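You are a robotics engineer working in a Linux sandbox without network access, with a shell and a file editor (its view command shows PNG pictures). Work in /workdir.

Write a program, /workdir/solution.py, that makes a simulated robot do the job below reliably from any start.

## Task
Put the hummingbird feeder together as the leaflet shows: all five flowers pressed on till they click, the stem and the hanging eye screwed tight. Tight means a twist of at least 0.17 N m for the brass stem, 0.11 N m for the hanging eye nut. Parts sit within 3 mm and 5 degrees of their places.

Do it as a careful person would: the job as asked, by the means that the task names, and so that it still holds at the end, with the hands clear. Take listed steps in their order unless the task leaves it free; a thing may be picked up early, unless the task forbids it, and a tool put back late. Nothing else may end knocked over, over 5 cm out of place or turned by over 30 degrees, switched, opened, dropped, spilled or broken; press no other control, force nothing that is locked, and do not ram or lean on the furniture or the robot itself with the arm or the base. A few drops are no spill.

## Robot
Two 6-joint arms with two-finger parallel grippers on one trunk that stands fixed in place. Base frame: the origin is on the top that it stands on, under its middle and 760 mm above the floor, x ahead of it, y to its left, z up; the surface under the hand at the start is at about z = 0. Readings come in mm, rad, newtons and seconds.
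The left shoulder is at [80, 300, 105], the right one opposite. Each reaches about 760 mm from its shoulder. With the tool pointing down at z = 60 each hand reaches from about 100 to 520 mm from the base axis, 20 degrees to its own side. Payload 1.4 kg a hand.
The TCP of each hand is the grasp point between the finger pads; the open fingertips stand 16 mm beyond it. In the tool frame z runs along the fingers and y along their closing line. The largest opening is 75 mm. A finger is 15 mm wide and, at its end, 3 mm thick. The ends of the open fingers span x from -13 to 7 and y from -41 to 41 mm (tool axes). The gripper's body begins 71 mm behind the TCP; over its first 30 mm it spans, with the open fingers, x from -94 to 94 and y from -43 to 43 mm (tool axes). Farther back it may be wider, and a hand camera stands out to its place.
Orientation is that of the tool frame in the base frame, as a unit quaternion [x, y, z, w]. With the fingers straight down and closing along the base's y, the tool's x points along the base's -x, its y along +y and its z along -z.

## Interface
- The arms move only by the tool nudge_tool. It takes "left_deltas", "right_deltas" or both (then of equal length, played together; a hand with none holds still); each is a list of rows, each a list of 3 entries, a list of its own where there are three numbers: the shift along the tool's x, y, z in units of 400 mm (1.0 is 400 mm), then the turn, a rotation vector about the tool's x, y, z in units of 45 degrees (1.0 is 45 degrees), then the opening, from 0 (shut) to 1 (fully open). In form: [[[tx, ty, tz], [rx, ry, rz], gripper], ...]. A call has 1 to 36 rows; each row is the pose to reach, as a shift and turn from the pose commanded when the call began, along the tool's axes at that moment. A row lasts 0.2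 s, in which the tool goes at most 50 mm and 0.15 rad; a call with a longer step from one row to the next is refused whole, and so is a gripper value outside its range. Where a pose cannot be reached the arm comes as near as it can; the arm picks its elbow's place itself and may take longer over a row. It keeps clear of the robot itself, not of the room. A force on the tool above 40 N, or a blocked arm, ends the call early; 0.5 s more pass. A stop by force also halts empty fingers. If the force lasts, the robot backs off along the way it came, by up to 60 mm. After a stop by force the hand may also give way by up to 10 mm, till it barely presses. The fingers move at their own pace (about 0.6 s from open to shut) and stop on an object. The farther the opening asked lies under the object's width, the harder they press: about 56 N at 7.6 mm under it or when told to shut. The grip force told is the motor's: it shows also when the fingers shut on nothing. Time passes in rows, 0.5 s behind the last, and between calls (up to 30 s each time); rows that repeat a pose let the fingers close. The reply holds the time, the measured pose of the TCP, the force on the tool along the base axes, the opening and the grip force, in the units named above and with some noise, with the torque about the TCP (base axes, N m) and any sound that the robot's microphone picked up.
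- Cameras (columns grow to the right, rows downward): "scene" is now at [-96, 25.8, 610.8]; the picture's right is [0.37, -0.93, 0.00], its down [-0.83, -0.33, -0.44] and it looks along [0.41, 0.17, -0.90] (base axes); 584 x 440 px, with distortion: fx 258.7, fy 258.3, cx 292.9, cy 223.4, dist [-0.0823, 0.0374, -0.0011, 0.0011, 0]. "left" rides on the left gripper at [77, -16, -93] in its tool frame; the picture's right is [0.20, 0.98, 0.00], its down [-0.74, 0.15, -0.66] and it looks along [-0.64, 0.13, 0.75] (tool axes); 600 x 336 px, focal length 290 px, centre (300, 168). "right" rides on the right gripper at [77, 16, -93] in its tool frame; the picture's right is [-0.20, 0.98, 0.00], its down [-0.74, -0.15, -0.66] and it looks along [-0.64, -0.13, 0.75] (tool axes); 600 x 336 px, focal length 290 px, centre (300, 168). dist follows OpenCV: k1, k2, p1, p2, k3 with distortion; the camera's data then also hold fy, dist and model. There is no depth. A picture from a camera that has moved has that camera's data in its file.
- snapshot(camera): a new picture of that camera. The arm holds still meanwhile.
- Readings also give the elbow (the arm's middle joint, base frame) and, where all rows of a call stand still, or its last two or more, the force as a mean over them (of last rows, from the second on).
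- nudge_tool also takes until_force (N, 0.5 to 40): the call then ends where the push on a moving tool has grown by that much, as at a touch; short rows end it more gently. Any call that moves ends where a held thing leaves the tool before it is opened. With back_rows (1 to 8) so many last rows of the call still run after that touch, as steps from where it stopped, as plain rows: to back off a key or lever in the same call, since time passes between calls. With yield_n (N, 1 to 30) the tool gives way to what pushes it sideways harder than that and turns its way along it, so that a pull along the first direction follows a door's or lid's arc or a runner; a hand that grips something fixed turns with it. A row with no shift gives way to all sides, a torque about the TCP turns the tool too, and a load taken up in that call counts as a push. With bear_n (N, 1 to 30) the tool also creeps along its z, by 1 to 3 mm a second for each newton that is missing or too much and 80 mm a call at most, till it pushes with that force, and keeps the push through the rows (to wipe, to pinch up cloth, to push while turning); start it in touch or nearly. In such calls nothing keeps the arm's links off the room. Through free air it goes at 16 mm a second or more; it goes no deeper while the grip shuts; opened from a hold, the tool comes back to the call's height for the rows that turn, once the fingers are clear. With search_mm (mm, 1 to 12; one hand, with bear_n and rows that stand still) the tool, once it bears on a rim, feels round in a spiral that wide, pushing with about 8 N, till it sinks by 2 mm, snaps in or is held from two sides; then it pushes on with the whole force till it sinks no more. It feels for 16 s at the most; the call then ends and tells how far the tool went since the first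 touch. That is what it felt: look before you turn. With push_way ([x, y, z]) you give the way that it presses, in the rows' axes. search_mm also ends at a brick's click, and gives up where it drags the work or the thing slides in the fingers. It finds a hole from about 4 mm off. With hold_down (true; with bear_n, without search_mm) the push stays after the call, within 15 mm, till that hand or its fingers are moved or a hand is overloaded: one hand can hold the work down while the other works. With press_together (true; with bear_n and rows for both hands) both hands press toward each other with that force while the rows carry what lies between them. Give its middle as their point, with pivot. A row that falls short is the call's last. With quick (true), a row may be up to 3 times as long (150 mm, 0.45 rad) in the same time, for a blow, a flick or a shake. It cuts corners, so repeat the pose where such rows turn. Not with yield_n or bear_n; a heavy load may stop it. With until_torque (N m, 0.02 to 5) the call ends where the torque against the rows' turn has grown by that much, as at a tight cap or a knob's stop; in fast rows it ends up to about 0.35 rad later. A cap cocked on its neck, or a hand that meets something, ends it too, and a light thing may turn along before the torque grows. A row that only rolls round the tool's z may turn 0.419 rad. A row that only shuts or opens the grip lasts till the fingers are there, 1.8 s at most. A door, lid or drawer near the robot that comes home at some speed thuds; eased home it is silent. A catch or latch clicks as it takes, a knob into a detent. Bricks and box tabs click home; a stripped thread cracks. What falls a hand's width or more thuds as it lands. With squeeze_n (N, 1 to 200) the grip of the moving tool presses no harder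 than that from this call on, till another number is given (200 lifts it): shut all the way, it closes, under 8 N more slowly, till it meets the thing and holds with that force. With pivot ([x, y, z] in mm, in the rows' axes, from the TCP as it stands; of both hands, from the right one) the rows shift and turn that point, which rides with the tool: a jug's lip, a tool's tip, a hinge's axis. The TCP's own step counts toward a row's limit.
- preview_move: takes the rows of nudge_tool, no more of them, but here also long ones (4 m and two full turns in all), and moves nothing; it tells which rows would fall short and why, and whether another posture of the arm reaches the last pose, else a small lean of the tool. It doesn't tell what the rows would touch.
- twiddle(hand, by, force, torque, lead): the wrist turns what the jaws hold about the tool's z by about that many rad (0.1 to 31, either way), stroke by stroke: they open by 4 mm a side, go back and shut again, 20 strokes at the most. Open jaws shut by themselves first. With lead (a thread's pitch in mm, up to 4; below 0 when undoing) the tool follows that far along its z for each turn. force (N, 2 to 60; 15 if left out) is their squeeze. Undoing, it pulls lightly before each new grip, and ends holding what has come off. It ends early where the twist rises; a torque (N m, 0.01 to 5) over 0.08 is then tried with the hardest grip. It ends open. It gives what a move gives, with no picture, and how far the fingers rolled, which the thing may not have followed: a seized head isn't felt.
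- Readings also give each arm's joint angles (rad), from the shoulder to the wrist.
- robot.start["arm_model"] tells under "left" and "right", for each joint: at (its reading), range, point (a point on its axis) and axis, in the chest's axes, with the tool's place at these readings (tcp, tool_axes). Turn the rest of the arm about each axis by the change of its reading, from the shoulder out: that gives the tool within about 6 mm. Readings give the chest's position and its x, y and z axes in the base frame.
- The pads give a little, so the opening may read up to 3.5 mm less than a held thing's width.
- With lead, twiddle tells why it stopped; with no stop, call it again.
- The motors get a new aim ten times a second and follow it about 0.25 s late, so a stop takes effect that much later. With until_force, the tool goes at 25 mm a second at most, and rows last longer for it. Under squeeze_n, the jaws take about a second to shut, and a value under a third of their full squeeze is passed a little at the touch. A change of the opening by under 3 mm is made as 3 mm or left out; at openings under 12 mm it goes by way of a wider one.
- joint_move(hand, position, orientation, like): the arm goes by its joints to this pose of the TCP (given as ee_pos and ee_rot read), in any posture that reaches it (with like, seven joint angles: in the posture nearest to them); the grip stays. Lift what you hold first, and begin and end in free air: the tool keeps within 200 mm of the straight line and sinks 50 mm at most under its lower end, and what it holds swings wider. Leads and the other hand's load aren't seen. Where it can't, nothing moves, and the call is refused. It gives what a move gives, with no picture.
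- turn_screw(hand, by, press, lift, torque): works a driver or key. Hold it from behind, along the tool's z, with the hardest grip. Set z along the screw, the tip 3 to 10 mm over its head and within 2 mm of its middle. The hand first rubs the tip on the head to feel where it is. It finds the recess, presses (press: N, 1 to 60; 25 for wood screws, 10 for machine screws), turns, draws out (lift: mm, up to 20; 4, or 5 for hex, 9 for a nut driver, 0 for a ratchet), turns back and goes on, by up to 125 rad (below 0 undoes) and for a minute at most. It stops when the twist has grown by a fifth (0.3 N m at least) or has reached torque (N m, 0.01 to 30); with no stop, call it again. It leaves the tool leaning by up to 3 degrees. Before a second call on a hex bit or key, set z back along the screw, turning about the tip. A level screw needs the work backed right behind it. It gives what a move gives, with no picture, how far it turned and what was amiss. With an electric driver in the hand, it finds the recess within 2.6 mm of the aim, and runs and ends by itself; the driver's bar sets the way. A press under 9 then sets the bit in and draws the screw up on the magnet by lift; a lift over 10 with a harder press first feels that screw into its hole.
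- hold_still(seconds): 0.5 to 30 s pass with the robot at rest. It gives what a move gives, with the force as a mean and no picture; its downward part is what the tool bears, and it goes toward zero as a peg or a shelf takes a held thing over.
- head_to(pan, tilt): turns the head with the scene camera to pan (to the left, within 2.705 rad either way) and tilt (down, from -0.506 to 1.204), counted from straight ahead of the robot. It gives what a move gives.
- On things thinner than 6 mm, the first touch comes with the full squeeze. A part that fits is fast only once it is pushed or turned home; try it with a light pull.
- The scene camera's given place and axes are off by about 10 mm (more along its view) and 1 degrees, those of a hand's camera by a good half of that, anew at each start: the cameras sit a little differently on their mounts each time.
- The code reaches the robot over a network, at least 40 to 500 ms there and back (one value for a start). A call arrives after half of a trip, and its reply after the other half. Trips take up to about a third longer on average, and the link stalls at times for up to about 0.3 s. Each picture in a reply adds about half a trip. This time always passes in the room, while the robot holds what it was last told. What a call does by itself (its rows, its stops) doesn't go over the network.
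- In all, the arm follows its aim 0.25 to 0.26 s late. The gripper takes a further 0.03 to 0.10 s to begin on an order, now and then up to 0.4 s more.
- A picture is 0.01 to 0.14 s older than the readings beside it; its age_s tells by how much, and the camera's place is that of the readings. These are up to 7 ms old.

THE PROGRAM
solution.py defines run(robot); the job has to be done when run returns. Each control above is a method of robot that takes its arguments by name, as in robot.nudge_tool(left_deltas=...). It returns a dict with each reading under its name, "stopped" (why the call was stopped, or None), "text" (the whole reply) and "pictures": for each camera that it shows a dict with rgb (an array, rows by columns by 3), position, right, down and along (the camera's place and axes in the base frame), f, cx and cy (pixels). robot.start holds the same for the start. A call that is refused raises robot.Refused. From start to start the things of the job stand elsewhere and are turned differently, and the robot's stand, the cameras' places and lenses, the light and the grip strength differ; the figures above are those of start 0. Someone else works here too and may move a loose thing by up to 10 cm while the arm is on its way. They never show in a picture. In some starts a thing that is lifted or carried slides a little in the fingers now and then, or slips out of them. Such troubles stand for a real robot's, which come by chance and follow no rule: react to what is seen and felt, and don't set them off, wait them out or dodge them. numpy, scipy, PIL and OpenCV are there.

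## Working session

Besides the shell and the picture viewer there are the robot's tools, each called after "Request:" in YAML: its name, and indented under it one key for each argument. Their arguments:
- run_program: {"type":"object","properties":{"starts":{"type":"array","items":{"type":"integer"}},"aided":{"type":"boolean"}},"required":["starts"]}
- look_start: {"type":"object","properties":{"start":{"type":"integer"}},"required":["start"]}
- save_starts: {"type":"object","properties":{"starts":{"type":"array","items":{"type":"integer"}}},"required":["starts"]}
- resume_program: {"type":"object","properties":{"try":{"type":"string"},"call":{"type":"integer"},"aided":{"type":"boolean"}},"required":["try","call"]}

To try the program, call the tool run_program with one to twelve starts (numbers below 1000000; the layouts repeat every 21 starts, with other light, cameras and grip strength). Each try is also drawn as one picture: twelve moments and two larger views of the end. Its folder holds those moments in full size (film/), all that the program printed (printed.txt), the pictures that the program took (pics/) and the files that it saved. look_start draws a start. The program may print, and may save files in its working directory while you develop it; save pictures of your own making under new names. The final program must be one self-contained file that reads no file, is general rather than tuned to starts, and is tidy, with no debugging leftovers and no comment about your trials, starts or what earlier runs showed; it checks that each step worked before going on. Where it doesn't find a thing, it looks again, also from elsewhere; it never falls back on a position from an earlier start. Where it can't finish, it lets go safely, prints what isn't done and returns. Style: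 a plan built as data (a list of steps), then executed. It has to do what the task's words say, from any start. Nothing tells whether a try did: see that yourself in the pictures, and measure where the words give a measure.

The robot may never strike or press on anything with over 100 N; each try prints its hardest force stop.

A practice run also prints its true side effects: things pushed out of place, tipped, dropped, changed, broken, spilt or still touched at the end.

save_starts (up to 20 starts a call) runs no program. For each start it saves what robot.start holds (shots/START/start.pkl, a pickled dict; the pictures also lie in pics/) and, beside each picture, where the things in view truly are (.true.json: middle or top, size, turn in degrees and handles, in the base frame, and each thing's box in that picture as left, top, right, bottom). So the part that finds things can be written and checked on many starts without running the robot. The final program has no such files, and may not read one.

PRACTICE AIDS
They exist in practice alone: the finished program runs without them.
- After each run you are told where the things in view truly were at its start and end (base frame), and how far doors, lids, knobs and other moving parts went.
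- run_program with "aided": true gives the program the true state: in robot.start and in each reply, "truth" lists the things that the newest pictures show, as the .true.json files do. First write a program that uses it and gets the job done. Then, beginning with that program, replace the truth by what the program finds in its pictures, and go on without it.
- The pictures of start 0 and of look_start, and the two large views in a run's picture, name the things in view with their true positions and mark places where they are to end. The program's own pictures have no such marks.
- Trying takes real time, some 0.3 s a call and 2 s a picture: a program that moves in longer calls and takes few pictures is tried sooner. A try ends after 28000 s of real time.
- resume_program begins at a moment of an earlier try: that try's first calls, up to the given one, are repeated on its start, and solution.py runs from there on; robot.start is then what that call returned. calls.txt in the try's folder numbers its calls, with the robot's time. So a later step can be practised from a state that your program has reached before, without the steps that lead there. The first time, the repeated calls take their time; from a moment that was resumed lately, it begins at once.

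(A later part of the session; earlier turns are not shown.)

View /workdir/runs/056_start137/film.png

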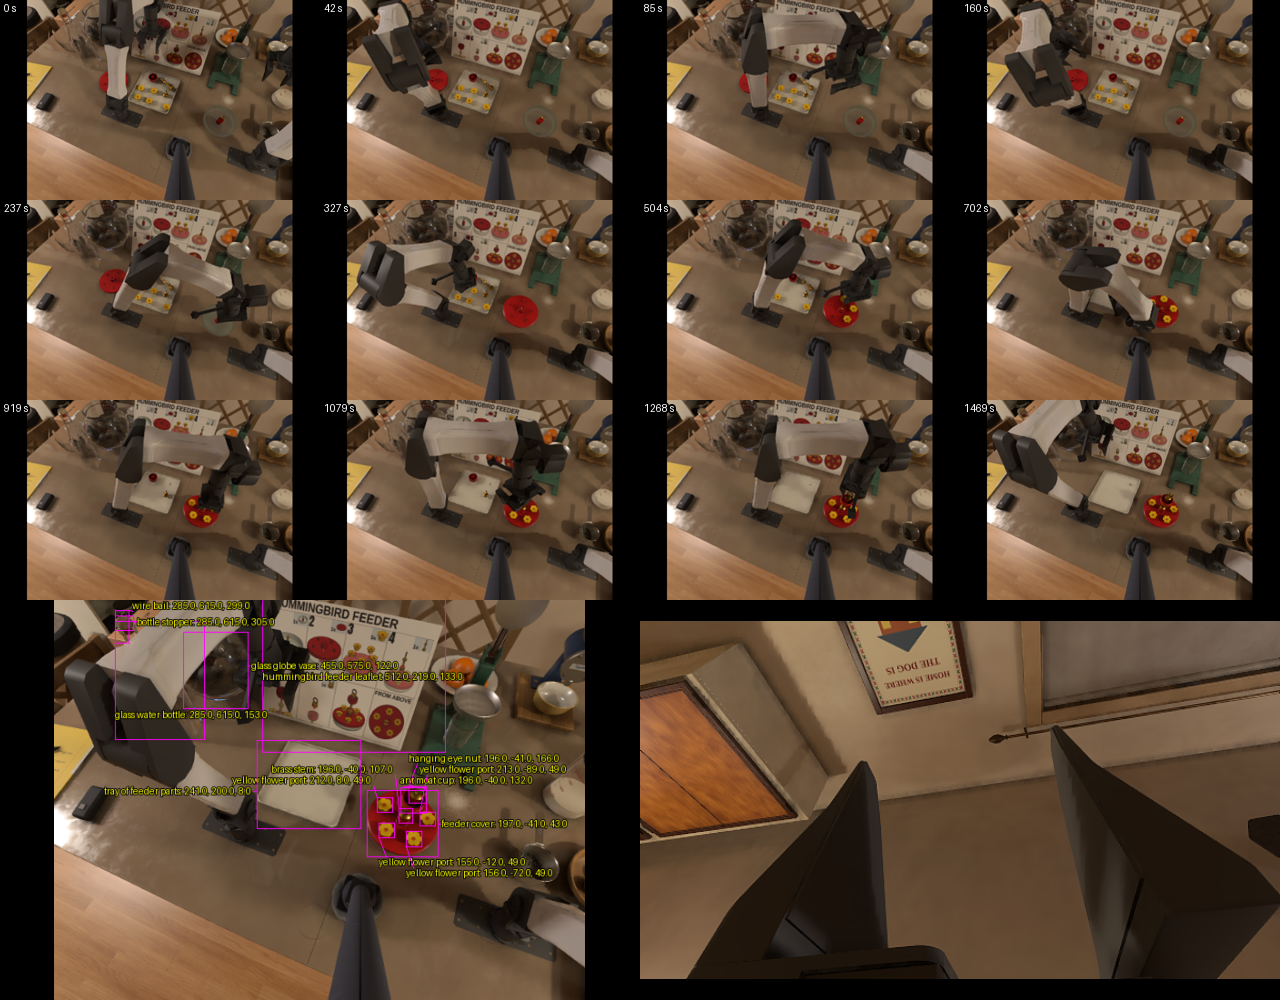

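```bash
cd /workdir && wc -l src/* solution.py && cat src/i_job*
```

```text
   121 src/a_base.py
   266 src/b_arm.py
   163 src/c_vision.py
   124 src/d_calib.py
   162 src/e_shapes.py
   215 src/f_find.py
   249 src/g_motion.py
   175 src/h_watch.py
   399 src/i_job.py
  1878 solution.py
  3752 total
# ---------------------------------------------------------------- the job

HOVER, ELBOW_ROOM = 6.0, 170.0
DITHER = np.r_[np.zeros((2, 3)), circle(2.5, 4)]
CIRCLING = (0, 4, 7, 10, 5)
SWIRL = [min(1, turn / 90, (810 - turn) / 90) * heading(turn) for turn in range(45, 811, 45)]
UPRIGHT_ENOUGH = {"stem": (0, 7), "nut": (0, 12, 20, 28, 34, 39), "flower": (0, 10, 18), "cup": (0, 15, 25, 32)}
ON_ITS_SIDE = (85, 92, 99, 104)
TILTS, ANY_TILT = (12, 18, 25, 30, 0, -12), (0, 12, -12, 24, -24, 33)
TURNS = sorted(range(-105, 106, 15), key=abs)
# How far a twist reading must exceed the twist asked for, given the wrist's friction, and where turning stops.
TWIST_SURE, TWIST_AMPLE = 0.15, 0.22


class Job(Watch):
    """Builds the feeder."""

    # Fetching and putting down

    def places(self, held, leans, spots=None, turns=TURNS, but=None):
        """Tool poses that bring a held part down at a free spot with one of the leans."""
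        gauge = Gauge(self.things(but), held.width() + SLACK, held)
        for lean in leans:
            down = carrying(held, np.zeros(3), 0, lean)
            points = carry(down, held.points())
            down = shifted(down, -np.r_[(points.min(0) + points.max(0))[:2] / 2, points[:, 2].min()])
            if gauge.aloft(shifted(down, TRAY_FLOOR * UP)):
                for turn, spot in product(turns, spots or self.spare_spots(held.kind)):
                    tool = pose(spin(UP, self.arm.outward(spot) + turn), spot) @ down
                    if gauge.fits(tool, 8) and self.reaches(tool, shifted(tool, 30 * UP)):
                        yield tool

    def put_down(self, places):
        """Lowers the held part at the first of the places that it can get to. Gives it as it should come to rest."""
        for tool in islice(places, 12):
            postures = self.way_to(shifted(tool, 30 * UP))
            if postures and self.arm.allows(postures):
                break
        else:
            raise Trouble(f"there is no place to put the {self.held.kind}")
        self.arm.follow(postures)
        self.arm.move(shifted(tool, 6 * UP), step=6)
        self.arm.move(tool, step=2)
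        if self.arm.where()[2, 3] > tool[2, 3] + 9:
            raise Trouble(f"the {self.held.kind} does not get down to its place")
        thing, self.held = come_to_rest(self.held.kind, tool @ self.held.pose), None
        return thing

    def set_aside(self, places):
        self.loose.append(self.put_down(places))
        self.let_go(self.loose[-1])

    def upending(self, thing):
        """A grasp of a part and the least lean at which it can then be put down, or None."""
        grasps = list(self.grasps(thing, (0, 12, -12, 20, -20, 26, -26, 31, -31, 35, -35)))
        for lean, tool in product(ON_ITS_SIDE if thing.upturned else UPRIGHT_ENOUGH[thing.kind], grasps):
            held = Thing(thing.kind, inverse(tool) @ thing.pose, thing.upturned)
            if next(self.places(held, [lean + 2], but=thing), None) is not None:
                return tool, lean
        return None

    def make_room(self, thing):
        """Puts aside the nearest of the parts that keep the hand from one."""
        def distance(point):
            return np.linalg.norm(point - thing.grip())

        for other in sorted(self.loose, key=lambda t: distance(t.core())):
            tool = next(self.grasps(other, ANY_TILT), None)
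            if tool is not None and distance(other.core()) < ELBOW_ROOM:
                self.pick(other, tool)
                self.sight_held(self.arm.look())
                spots = sorted(self.spare_spots(other.kind), key=lambda spot: -min(distance(spot), ELBOW_ROOM))
                return self.set_aside(self.places(self.held, [lean_of(other.pose)], spots))
        raise Trouble(f"the {thing.kind} lies where the hand cannot take it")

    def stand_up(self, thing, at_once):
        """Puts a part down nearer to upright and within reach, or first lays it so that this can be done."""
        tool, lean = at_once and self.upending(thing) or (next(self.grasps(thing, ANY_TILT), None), None)
        if tool is None:
            return self.make_room(thing)
        self.pick(thing, tool)
        self.sight_held(self.arm.look())
        if lean is None:
            across = self.places(self.held, [lean_of(thing.pose)], turns=(90, -90, 70, -70, 50, -50))
            places = (t for t in islice(across, 24) if self.upending(come_to_rest(thing.kind, t @ self.held.pose)))
        else:
            places = self.places(self.held, lean + np.arange(7))
        self.set_aside(places)

    def fetch(self, kind, tilts):
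        """Takes a part of this kind upright into the hand."""
        for attempt in range(5):
            things = sorted((t for t in self.loose if t.kind == kind), key=lambda t: round(lean_of(t.pose) / 20))
            if not things:
                raise Trouble(f"no {kind} is in sight")
            for thing in things:
                tool = next(self.grasps(thing, tilts), None) if lean_of(thing.pose) < 20 else None
                if tool is not None:
                    return self.pick(thing, tool)
            self.stand_up(things[-1], at_once=attempt > 0 or self.setbacks % 3 < 2)
        raise Trouble(f"the {kind} does not get upright")

    def stand_basin(self, step):
        """Brings the basin to where the arm has room to work on the feeder's top."""
        self.fetch(step.kind, (25, 30, 20))
        spots = sorted(WORK_SPOTS, key=lambda s: any(np.linalg.norm((t.core() - s)[:2]) < 145 for t in self.loose))
        self.add_to_feeder(self.put_down(self.places(self.held, [0], spots)))
        return self.feeder[0]

    # Setting parts on

    def seat(self, step, height):
        """The point of the feeder, in its own frame, where the step's part goes."""
        if step.kind != "flower":
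            return height * UP
        return SPIGOTS[min(set(range(5)) - set(self.ports()))] + height * UP

    def over(self, step, height, azimuth):
        return carrying(self.held, carry(self.feeder[0].pose, self.seat(step, height)), azimuth)

    def clear_height(self, step):
        """The height on the feeder at which the step's part passes over all of it."""
        return max(step.entry, max(t.top() for t in self.feeder) - self.feeder[0].pose[2, 3]) + HOVER

    def tilts_for(self, point):
        """The hand's tilts with which it can work at a point."""
        azimuths = self.arm.outward(point) + np.array([30, 55])
        return [tilt for tilt in TILTS if any(self.reaches(holding(point, a, tilt)) for a in azimuths)] or [30]

    def sight_both(self, step):
        view = self.arm.look()
        self.sight_held(view)
        if not self.sight_feeder(view, self.seat(step, step.entry)):
            raise Trouble("the feeder is not where it was")

    def align(self, step, azimuth):
        """Brings the held part just over its seat, measuring both in the same pictures."""
        for _ in range(4):
            self.sight_both(step)
            goal = self.over(step, step.entry + HOVER, azimuth)
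            if np.linalg.norm((goal - self.arm.where())[:3, 3]) < 3:
                return
            self.arm.move(shifted(goal, max(self.arm.where()[2, 3] - goal[2, 3], 0) * UP), goal, step=8, settle=True)

    def align_cover(self, step, azimuth):
        """The cover hides the basin, so the two are measured side by side."""
        high = self.clear_height(step) + 2 * HOVER
        self.travel(shifted(self.over(step, high, azimuth), 115 * heading(azimuth + 90)), settle=True)
        self.sight_both(step)
        self.arm.move(self.over(step, high, azimuth), step=20)
        self.arm.move(self.over(step, step.entry + HOVER, azimuth), step=5, settle=True)
        self.sight_held(self.arm.look())

    def offset_from(self, step, height):
        """Where the held part's foot is from its seat at a height."""
        return (self.arm.where() @ self.held.pose)[:3, 3] - carry(self.feeder[0].pose, self.seat(step, height))

    def astray(self, step):
        """Whether the held part has missed its seat. The cover hides its own, so there the readings have to tell."""
        if step.kind != "cover":
            self.sight_both(step)
        miss = self.offset_from(step, step.rest)
        return miss[2] < -4.5 or step.kind != "cover" and np.linalg.norm(miss[:2]) > 4.5

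    def lower(self, step, azimuth, offset):
        """Lowers the held part gently, circling it wider and wider where it is held up. Tells whether it went on."""
        start = self.arm.home_in(shifted(self.over(step, step.entry + 2, azimuth), offset))
        end = shifted(start, (step.rest - step.entry - 2) * UP)
        for radius in CIRCLING:
            if radius:
                middle = shifted(end, (self.offset_from(step, step.rest)[2] - 4) * UP)
                self.arm.move(*[shifted(middle, radius * way) for way in SWIRL], step=12, push=2)
            for _ in range(5):
                before = self.offset_from(step, step.rest)[2]
                self.arm.move(shifted(end, max(before - 10, -5) * UP), step=2, push=2)
                if not 4 < self.offset_from(step, step.rest)[2] < before - 5:
                    break
            if self.astray(step):
                break
            if self.offset_from(step, step.rest)[2] < min(0.45 * (step.entry - step.rest), 5):
                return True
        return False

    def set_on(self, step):
        """Fetches the step's part and leaves it, still gripped, loosely on its seat."""
        high = self.clear_height(step)
        point = carry(self.feeder[0].pose, self.seat(step, high + KINDS[step.kind].holds[0][0] + 5))
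        self.fetch(step.kind, self.tilts_for(point))
        azimuths = self.arm.outward(point) + np.array([50, 40, 30, 15] * bool(step.turns) + TURNS)
        azimuth = self.easiest(azimuths, lambda a: (self.over(step, high + 3, a), self.over(step, step.rest - 5, a)))
        if step.kind != "cover":
            self.travel(self.over(step, high, azimuth), settle=True)
        for offset in DITHER:
            (self.align_cover if step.kind == "cover" else self.align)(step, azimuth)
            if self.lower(step, azimuth, spin(UP, azimuth) @ offset):
                break
            self.arm.move(self.over(step, step.entry + HOVER, azimuth), step=4, settle=True)
        else:
            raise Trouble(f"the {step.kind} does not go on")
        yaw = pose(spin(UP, bearing((self.arm.where() @ self.held.pose)[:3, 0])))
        if step.kind == "cover":
            self.feeder[0].pose = shifted(yaw, self.feeder[0].pose[:3, 3])
        thing, self.held = Thing(step.kind, shifted(yaw, carry(self.feeder[0].pose, self.seat(step, step.seat)))), None
        self.add_to_feeder(thing)
        return thing

    def take_hold(self, thing):
        """Comes down on a part of the feeder and grips it."""
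        if self.look_at_feeder(thing) is None:
            raise Trouble("the feeder is not where it was")
        point, tilt = thing.grip(), self.tilts_for(thing.grip() + 20 * UP)[0]
        azimuth = self.easiest(self.arm.outward(point) + np.array(TURNS), lambda a: [holding(point, a, tilt)])
        tool = holding(point, azimuth, tilt)
        heights = [shifted(tool, share * (self.headroom(thing, tool) + 7) * UP) for share in (1, 0.7, 0.4)]
        self.arm.opening, self.arm.clicked = thing.width() + SLACK, False
        self.travel(next(filter(self.reaches, heights), tool))
        self.arm.move(tool, step=5)
        self.close_on(thing)

    # The ways to make a part fast

    def rest(self, thing, step):
        """Parts that only lie on their seats need nothing more."""

    def clip(self, thing, step):
        """Presses harder and harder till the part clicks.

        One that is seen on its spigot and takes a second full press without a click is on already.
        """
        thing.work += 1
        for newtons in range(8, 34, 4):
            if not self.arm.clicked:
                self.arm.press(newtons)
        if not self.arm.clicked and thing.work < 2:
            raise Trouble(f"the {thing.kind} does not click")

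    def screw(self, thing, step):
        """Turns a part down stroke by stroke till the twist rises, then tightens it."""
        axis, tilt = thing.grip(), 180 - lean_of(self.arm.where())
        first, last = (self.farthest_turn(axis + 3 * UP, tilt, sense) for sense in (1, -1))
        needed, limit = 360 * step.turns, 0.12
        enough = max(thing.work, needed) + 0.6 * needed
        while thing.work < enough:
            tool = self.arm.pose_at(self.arm.aim)
            pace = {"step": 20, "until_torque": limit} if thing.work > 0.8 * needed else {}
            stopped = self.arm.move(*arc(tool, last, axis), push=5 if thing.work < 300 else 9, release=True, **pace)
            stiff = stopped or self.arm.twist() > 0.2
            thing.work += clockwise(tool, azimuth_of(self.arm.where()))
            self.regrip(thing, holding(axis, first, tilt))
            if stiff and self.tighten(thing, step):
                return
            limit += 0.04 * stopped
        raise Trouble(f"the {thing.kind} does not get tight")

    def farthest_turn(self, point, tilt, sense):
        """The last azimuth, going to one side, at which the hand can hold a point."""
        azimuths = self.arm.outward(point) + sense * np.arange(0, 121, 5)
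        within = takewhile(lambda a: self.reaches(holding(point, a, tilt), leeway=0.1), azimuths[1:])
        return [azimuths[0], *within][-1]

    def regrip(self, thing, tool):
        """Opens, turns back about the part and grips it again."""
        self.arm.grip(thing.width() + SLACK)
        self.arm.move(*arc(tool, azimuth_of(self.arm.where()), thing.grip())[::-1], tool, step=60, quick=True)
        self.close_on(thing)

    def tighten(self, thing, step):
        """Turns on by small steps with the hardest grip, holding the feeder down. Tells if the twist was there."""
        self.arm.grip(0, squeeze_n=200)
        self.arm.press(14)
        tool, excess = self.arm.pose_at(self.arm.aim), []
        for angle in range(3, 46, 3):
            self.arm.move(turned(tool, UP, -angle, thing.grip()), push=14)
            excess.append(self.arm.twist() - step.twist)
            if excess[-1] > TWIST_AMPLE or angle > 18 and excess[-1] < 0:
                break
        self.arm.move(turned(tool, UP, 4 - angle, thing.grip()), push=14)
        return excess[-1] > TWIST_AMPLE or np.mean(excess[-3:]) > TWIST_SURE

    # Running the plan

    def steps_left(self):
        """The steps of the plan whose parts are not yet fast on the feeder."""
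        done = census(thing for thing in self.feeder if thing.fast)
        return [step for i, step in enumerate(PLAN) if census(PLAN[:i + 1])[step.kind] > done[step.kind]]

    def do(self, step):
        """Does what is left of a step and checks the result."""
        thing = next((t for t in self.feeder if t.kind == step.kind and not t.fast), None)
        if thing:
            self.take_hold(thing)
        else:
            thing = step.bring(self, step)
        step.finish(self, thing, step)
        thing.fast = True
        self.let_go(thing)
        self.inspect()

    def free_hand(self):
        """Puts down what the hand still holds, opens it and rises."""
        if self.held and self.arm.width() > self.held.width() - 6:
            self.rise(max(30, self.skyline() + MARGIN - foot(self.held.kind, self.arm.where() @ self.held.pose)))
            leans = [0, lean_of(pose(hand_rotation(0, 0)) @ self.held.pose)]
            self.loose.append(self.put_down(self.places(self.held, leans)))
        self.held = None
        self.arm.release(self.arm.width() + SLACK)
        self.rise(60)

    def take_stock(self):
        """Frees the hand and finds out anew where everything is. A bare basin counts as a loose part."""
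        self.free_hand()
        views = self.find_feeder() if len(self.feeder) > 1 else []
        if views:
            self.inspect()
        elif len(self.feeder) > 2:
            raise Trouble("the feeder is not found")
        else:
            self.feeder = []
        self.survey(views)
        self.in_doubt = False

    def withdraw(self):
        """Leaves the hand open, high above the table and away from the feeder."""
        try:
            self.free_hand()
            self.travel(pose(hand_rotation(0, 20), [280, 300, 190]))
        except (Trouble, self.arm.robot.Refused) as trouble:
            print(f"Trouble while withdrawing the hand: {trouble}")
        self.arm.grip(FULL_OPENING)


def clockwise(tool, azimuth):
    """How far a tool has to turn clockwise to face along an azimuth."""
    return (azimuth_of(tool) - azimuth + 20) % 360 - 20


def arc(tool, azimuth, axis):
    """Poses that turn a tool clockwise about an upright axis till it faces along an azimuth."""
    sweep = clockwise(tool, azimuth)
    return [turned(tool, UP, -a, axis) for a in np.linspace(0, sweep, int(abs(sweep) / 15) + 2)[1:]]


@dataclass
class Step:
    """A part, how it is brought to its place and how it is made fast there.

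    Heights are those of its foot on the feeder: where it meets its seat, where it rests loosely and
    where it ends. A thread takes about so many turns, and the twist is the least that counts as tight, in N m.
    """
    text: str
    kind: str
    bring: object
    finish: object
    entry: float = 0.0
    rest: float = 0.0
    seat: float = 0.0
    turns: float = 0.0
    twist: float = 0.0


PLAN = [
    Step("stand the basin within reach", "basin", Job.stand_basin, Job.rest),
    Step("lay the cover on the basin", "cover", Job.set_on, Job.rest, entry=61, rest=COVER_FOOT, seat=COVER_FOOT),
    *[Step(f"press flower {n} on till it clicks", "flower", Job.set_on, Job.clip,
           entry=48.5, rest=42.3, seat=FLOWER_FOOT) for n in range(1, 6)],
    Step("screw the brass stem tight", "stem", Job.set_on, Job.screw,
         entry=70, rest=66.5, seat=58, turns=6, twist=0.17),
    Step("slide the ant moat cup onto the stem", "cup", Job.set_on, Job.rest, entry=156, rest=117.5, seat=117.5),
    Step("screw the hanging eye tight", "nut", Job.set_on, Job.screw,
         entry=156, rest=152, seat=145.7, turns=6, twist=0.11),
]
PATIENCE = 9


def execute(job):
    """Works through the plan, taking stock after each trouble, till it is done or makes no headway."""
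    fewest_left = len(PLAN)
    while (job.in_doubt or job.steps_left()) and job.setbacks < PATIENCE:
        try:
            if job.in_doubt:
                job.take_stock()
            else:
                job.do(job.steps_left()[0])
                if len(job.steps_left()) < fewest_left:
                    fewest_left, job.setbacks = len(job.steps_left()), 0
        except (Trouble, job.arm.robot.Refused) as trouble:
            print(f"Trouble: {trouble}")
            job.in_doubt, job.setbacks = True, job.setbacks + 1


def run(robot):
    fold_right_arm(robot)
    job = Job(robot)
    execute(job)
    job.withdraw()
    if job.steps_left():
        print("Not done: " + "; ".join(step.text for step in job.steps_left()))
    else:
        print("The feeder is put together" + (", but the last check failed." if job.in_doubt else "."))
```

```bash
cd /workdir && cat src/g_motion*
```

```text
# ---------------------------------------------------------------- moving among the parts

BODY = np.array([[x, y, z] for x in (-94, 94) for y in (-45, 45) for z in (-71, -180)])
WRIST = np.concatenate([circle(80, 16) + [-46, 0, z] for z in (-133, -197)])
TRAY_HALF, TRAY_RIM, TALLEST_LOOSE = 105.0, 16.0, 104.0
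# The hand stays within these planes, given as an outward normal and a distance from the tray's middle:
# before the leaflet, which leans back, and short of the glassware, which does not show well in pictures.
FENCES = ((spin([0, 1, 0], 20)[:, 0], 117.5), (heading(50), 290.0), (heading(90), 410.0))
MARGIN, BITE, SLACK = 14.0, 6.0, 14.0
SHOULDER, ELBOW = np.eye(6)[1:3]
EASY_POSTURE = np.array([-0.35, 1.85, 1.35, 1.56])
LIFTS = (0, 0.05, 0.1, 0.17, 0.26, 0.38, 0.5, 0.65, 0.8)
LEVERS = np.array([380, 380, 330, 300, 300, 280])
CLEAR_PIXEL = np.array([300.0, 90.0])


def holding(point, azimuth, tilt):
    """The tool pose with a point between the pads, near their ends."""
    r = hand_rotation(azimuth, tilt)
    return pose(r, point - (TIP - BITE) * r[:, 2])


def carrying(held, place, azimuth, lean=0.0):
    """The tool pose that has a held part upright, or leaning, with its foot at a place."""
    tool = pose(hand_rotation(azimuth, 0))
    tool = righted(tool @ held.pose, lean) @ tool
    return shifted(tool, place - (tool @ held.pose)[:3, 3])


def azimuth_of(tool):
    return bearing(tool[:3, 1]) - 90


def paced(corners):
    """Postures along a path through joint space that sets out and arrives slowly."""
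    length, marks = np.r_[0, np.cumsum(np.abs(np.diff(corners, axis=0) * LEVERS).max(1) + 1e-6)], [0]
    while marks[-1] < length[-1]:
        marks.append(marks[-1] + min(36, 8 + 0.7 * marks[-1], 4 + 0.4 * (length[-1] - marks[-1])))
    return list(np.stack([np.interp(marks[1:], length, column) for column in np.transpose(corners)], 1))


class Gauge:
    """Tells how much room the hand and its load have at a tool pose."""

    def __init__(self, things, width, load=None):
        pieces = hand_pieces(width) + [BODY, WRIST] + ([load.points()] if load else [])
        self.hulls, self.corners = [faces(piece) for piece in pieces], np.concatenate(pieces)
        self.points = np.concatenate([np.zeros((0, 3))] + [thing.points() for thing in things])

    def gap(self, tool):
        local = carry(inverse(tool), self.points)
        local = local[np.linalg.norm(local, axis=1) < 250]
        return min(outside(planes, local).min(initial=100) for planes in self.hulls)

    def room(self, tool, floor):
        above = carry(tool, self.corners)[:, 2].min() - floor
        return min(above, self.gap(tool))

    def aloft(self, tool):
        """Whether the fingers are clear of the table and the body of the tray's rim."""
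        fingers, body = (carry(tool, points)[:, 2].min() for points in (self.corners[:8], np.r_[BODY, WRIST]))
        return fingers > 0 and body > TRAY_RIM + 3

    def fits(self, tool, gap):
        return self.aloft(tool) and self.gap(tool) > gap


class Bench:
    """The arm among the things it knows of. The held part's pose is in the tool frame.

    While in doubt, it takes it that things may be anywhere.
    """

    def __init__(self, robot):
        self.arm = Arm(robot)
        self.loose, self.feeder, self.held, self.tray = [], [], None, None
        self.in_doubt, self.setbacks = True, 0

    def things(self, but=None):
        return [thing for thing in self.loose + self.feeder if thing is not but]

    def gauge(self):
        width = self.held.width() if self.held else max(self.arm.width(), self.arm.opening)
        return Gauge(self.things(), width, self.held)

    def floor(self):
        """The height above which there is nothing but what the arm knows of."""
        return TALLEST_LOOSE if self.in_doubt else TRAY_RIM

    def skyline(self):
        """The height that the hand keeps above on its way, since the feeder may be moved at any time."""
        return max([self.floor()] + [thing.top() for thing in self.feeder])

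    def leeway(self, tool):
        q = self.arm.joints_for(tool) if self.in_bounds(tool) else None
        return 0 if q is None else self.arm.leeway(q)

    def reaches(self, *tools, leeway=0.07):
        return all(self.leeway(tool) > leeway for tool in tools)

    def easiest(self, azimuths, tools_at):
        """The first azimuth at whose tool poses the arm has ample leeway, or else that with the most."""
        return max(azimuths, key=lambda azimuth: min(0.15, *map(self.leeway, tools_at(azimuth))))

    def in_bounds(self, tool):
        """Whether the hand is clear of the trunk and of what stands round the work."""
        hand = carry(tool, np.r_[BODY[::2], WRIST])
        inside = self.tray is None or all(((hand - self.tray) @ normal).max() < limit for normal, limit in FENCES)
        return inside and np.linalg.norm(carry(tool, [0, 0, -70])[:2]) > 95

    def way_to(self, goal, floor=None):
        """A way to a pose or a posture that lifts the hand as needed.

        It is lifted at the shoulder, at the elbow, toward an easy posture or straight up.
        """
        start, end = self.arm.aim, goal if goal.ndim == 1 else self.arm.joints_for(goal)
        if end is None:
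            return None
        gauge, leeway = self.gauge(), min(0.07, self.arm.leeway(start), self.arm.leeway(end)) - 0.02

        def clear(a, b, height, need):
            return all(gauge.room(self.arm.pose_at(q), height) > need and self.arm.leeway(q) > leeway
                       for q in paced([a, b])[::-1])

        def lifted(q, height, share):
            need = share * min(MARGIN, gauge.room(self.arm.pose_at(q), TRAY_RIM)) - 3
            upward = np.linalg.pinv(self.arm.forward(q, True)[1])[:, 2]
            ways_up = SHOULDER, ELBOW, np.r_[0, q[1:5] - EASY_POSTURE, 0] / LIFTS[-1], -300 * upward
            high = [(i / 2 + lift, q - lift * joints) for i, joints in enumerate(ways_up) for lift in LIFTS]
            return [(cost, up) for cost, up in high if clear(up, up, height, MARGIN) and clear(q, up, TRAY_RIM, need)]

        for height, share in ((floor or self.skyline(), 1), (self.floor(), 1), (self.floor(), 0.5)):
            ways = product(lifted(start, height, share), lifted(end, height, share))
            for (_, up), (_, over) in sorted(ways, key=lambda way: way[0][0] + way[1][0]):
                if clear(over, up, height, MARGIN):
                    return paced([start, up, over, end])
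        return None

    def travel(self, goal, floor=None, settle=False):
        postures = self.way_to(goal, floor)
        if postures is None:
            raise Trouble("there is no free way")
        self.arm.follow(postures, settle=settle)

    def rise(self, height):
        """Goes straight up by so much, or as far as the arm can."""
        here = self.arm.pose_at(self.arm.aim)
        for share in (1, 0.8, 0.6, 0.4, 0.2):
            postures = self.arm.track([shifted(here, share * height * UP)], 9)
            if postures:
                with suppress(Shortfall):
                    self.arm.follow(postures)
                return

    def look_at(self, point, azimuth, tilt, distance, berth=MARGIN):
        """Takes a picture of a point from the free pose that is nearest to the wanted one."""
        self.arm.opening = FULL_OPENING
        gauge = self.gauge()
        changes = product((0, 25, 50, 80, 120), (0, 20, -20, 45, -45, 75, -75, 110, -110), (0, 10, -10, 20, 32))
        for farther, turn, more in sorted(changes, key=lambda c: 0.6 * c[0] + abs(c[1]) + 2 * abs(c[2])):
            r = hand_rotation(azimuth + turn, tilt + more)
            camera = Camera(pose(r), self.arm.error)
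            tool = pose(r, point - camera.position - (distance + farther) * unit(camera.rays(CLEAR_PIXEL)))
            if gauge.room(tool, self.floor()) > MARGIN + 2 and gauge.gap(tool) > berth and self.leeway(tool) > 0.1:
                self.travel(tool)
                return self.arm.look()
        raise Trouble("there is no free view")

    def across_rim(self, point, azimuth):
        """How squarely fingers that close at a point would cross the tray's rim, which they could catch there."""
        beyond = np.full(2, np.inf) if self.tray is None else np.abs(point - self.tray)[:2] - TRAY_HALF
        return (beyond.max() < 35) * (beyond > -35) @ np.abs(heading(azimuth + 90)[:2])

    def grasps(self, thing, tilts):
        """Tool poses at which the open hand fits round a loose part, the handiest first.

        After a setback another side is tried first, and less room will do.
        """
        point, period = thing.grip(), SHAPES[thing.kind].period
        gauge = Gauge(self.things(but=thing), thing.width() + SLACK)
        handy = self.arm.outward(point) + (0, 0, 55, -55)[self.setbacks % 4]
        if lying(thing.pose):
            options = [(0, bearing(thing.pose[:3, 2]) + turn) for turn in (0, 180)]
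        else:
            options = [(80 * bool(period and turn % period), bearing(thing.pose[:3, 0]) + turn)
                       for turn in range(0, 360, 12)]
        options.sort(key=lambda o: o[0] + abs(wrap(o[1] - handy)) + 200 * self.across_rim(point, o[1]))
        for gap, tilt, (_, azimuth) in product((5, max(1.5 - self.setbacks, -2)), tilts, options):
            tool = holding(point, azimuth, tilt)
            above = shifted(tool, self.headroom(thing, tool) * UP)
            if gauge.fits(tool, gap) and gauge.fits(shifted(tool, 15 * UP), gap) and self.reaches(tool, above):
                yield tool

    def headroom(self, thing, tool):
        """How far the hand has to rise for its fingertips to pass over a thing."""
        return thing.top() + TIP + 8 - tool[2, 3]

    def close_on(self, thing):
        if abs(self.arm.grip(0, squeeze_n=KINDS[thing.kind].squeeze) - thing.width()) > 4:
            raise Trouble(f"the fingers did not get the {thing.kind}")

    def pick(self, thing, tool):
        """Takes a last look at a loose part, grips it with the tool's pose corrected, and lifts it."""
        planned = thing.grip()
        view = self.look_at(thing.points().mean(0), azimuth_of(tool), 10, 170)
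        found = refine(view, thing.kind, thing.pose, 14)
        if found.support < PLAIN:
            raise Trouble(f"the {thing.kind} is not where it was")
        turn = wrap(bearing(found.pose[:3, 2]) - bearing(thing.pose[:3, 2])) * lying(thing.pose)
        thing.pose = found.pose
        tool = shifted(turned(tool, UP, turn, planned), thing.grip() - planned)
        self.arm.opening = thing.width() + SLACK
        self.travel(shifted(tool, self.headroom(thing, tool) * UP), TRAY_RIM)
        self.arm.move(shifted(tool, 8 * UP), step=9)
        self.arm.move(tool, step=4)
        short = self.arm.where()[2, 3] - tool[2, 3]
        if short > 2.5:
            self.arm.move(shifted(tool, -short * UP), step=4)
        if self.arm.where()[2, 3] > tool[2, 3] + 9:
            raise Trouble(f"the fingers do not get down beside the {thing.kind}")
        self.close_on(thing)
        held = Thing(thing.kind, inverse(self.arm.where()) @ thing.pose, thing.upturned)
        square = unit(held.pose[:3, 2] * [1, 0, 1])
        held.pose = turned(held.pose, np.cross(held.pose[:3, 2], square), np.degrees(1), held.grip())
        held.pose = shifted(held.pose, -held.grip() * [0, 1, 0])
        self.held, self.arm.clicked = held, False
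        self.loose.remove(thing)
        self.rise(32)

    def sight_held(self, view):
        """Measures how the part sits in the fingers."""
        tool, shape = view.tool(), SHAPES[self.held.kind]
        t, _ = slide([view], shape, tool @ self.held.pose, 7, view.camera().pose[:3, :2].T)
        across = unit(np.cross(tool[:3, 1], t[:3, 2]))
        axes = np.array([across, np.cross(t[:3, 2], across), t[:3, 2]]).T
        pivot = carry(inverse(self.held.pose), self.held.grip())
        sway = KINDS[self.held.kind].sway
        found = fit(view, shape, t, [2, 1, 2, sway / 5, sway, 15 * bool(shape.period)], pivot, axes)
        if found.support < 0.35:
            raise Trouble(f"the {self.held.kind} is not seen in the fingers")
        self.held.pose = inverse(tool) @ found.pose

    def let_go(self, thing):
        """Opens the fingers round a thing and rises clear of it."""
        self.arm.release(self.arm.width() + SLACK)
        self.held = None
        self.rise(self.headroom(thing, self.arm.where()))
```

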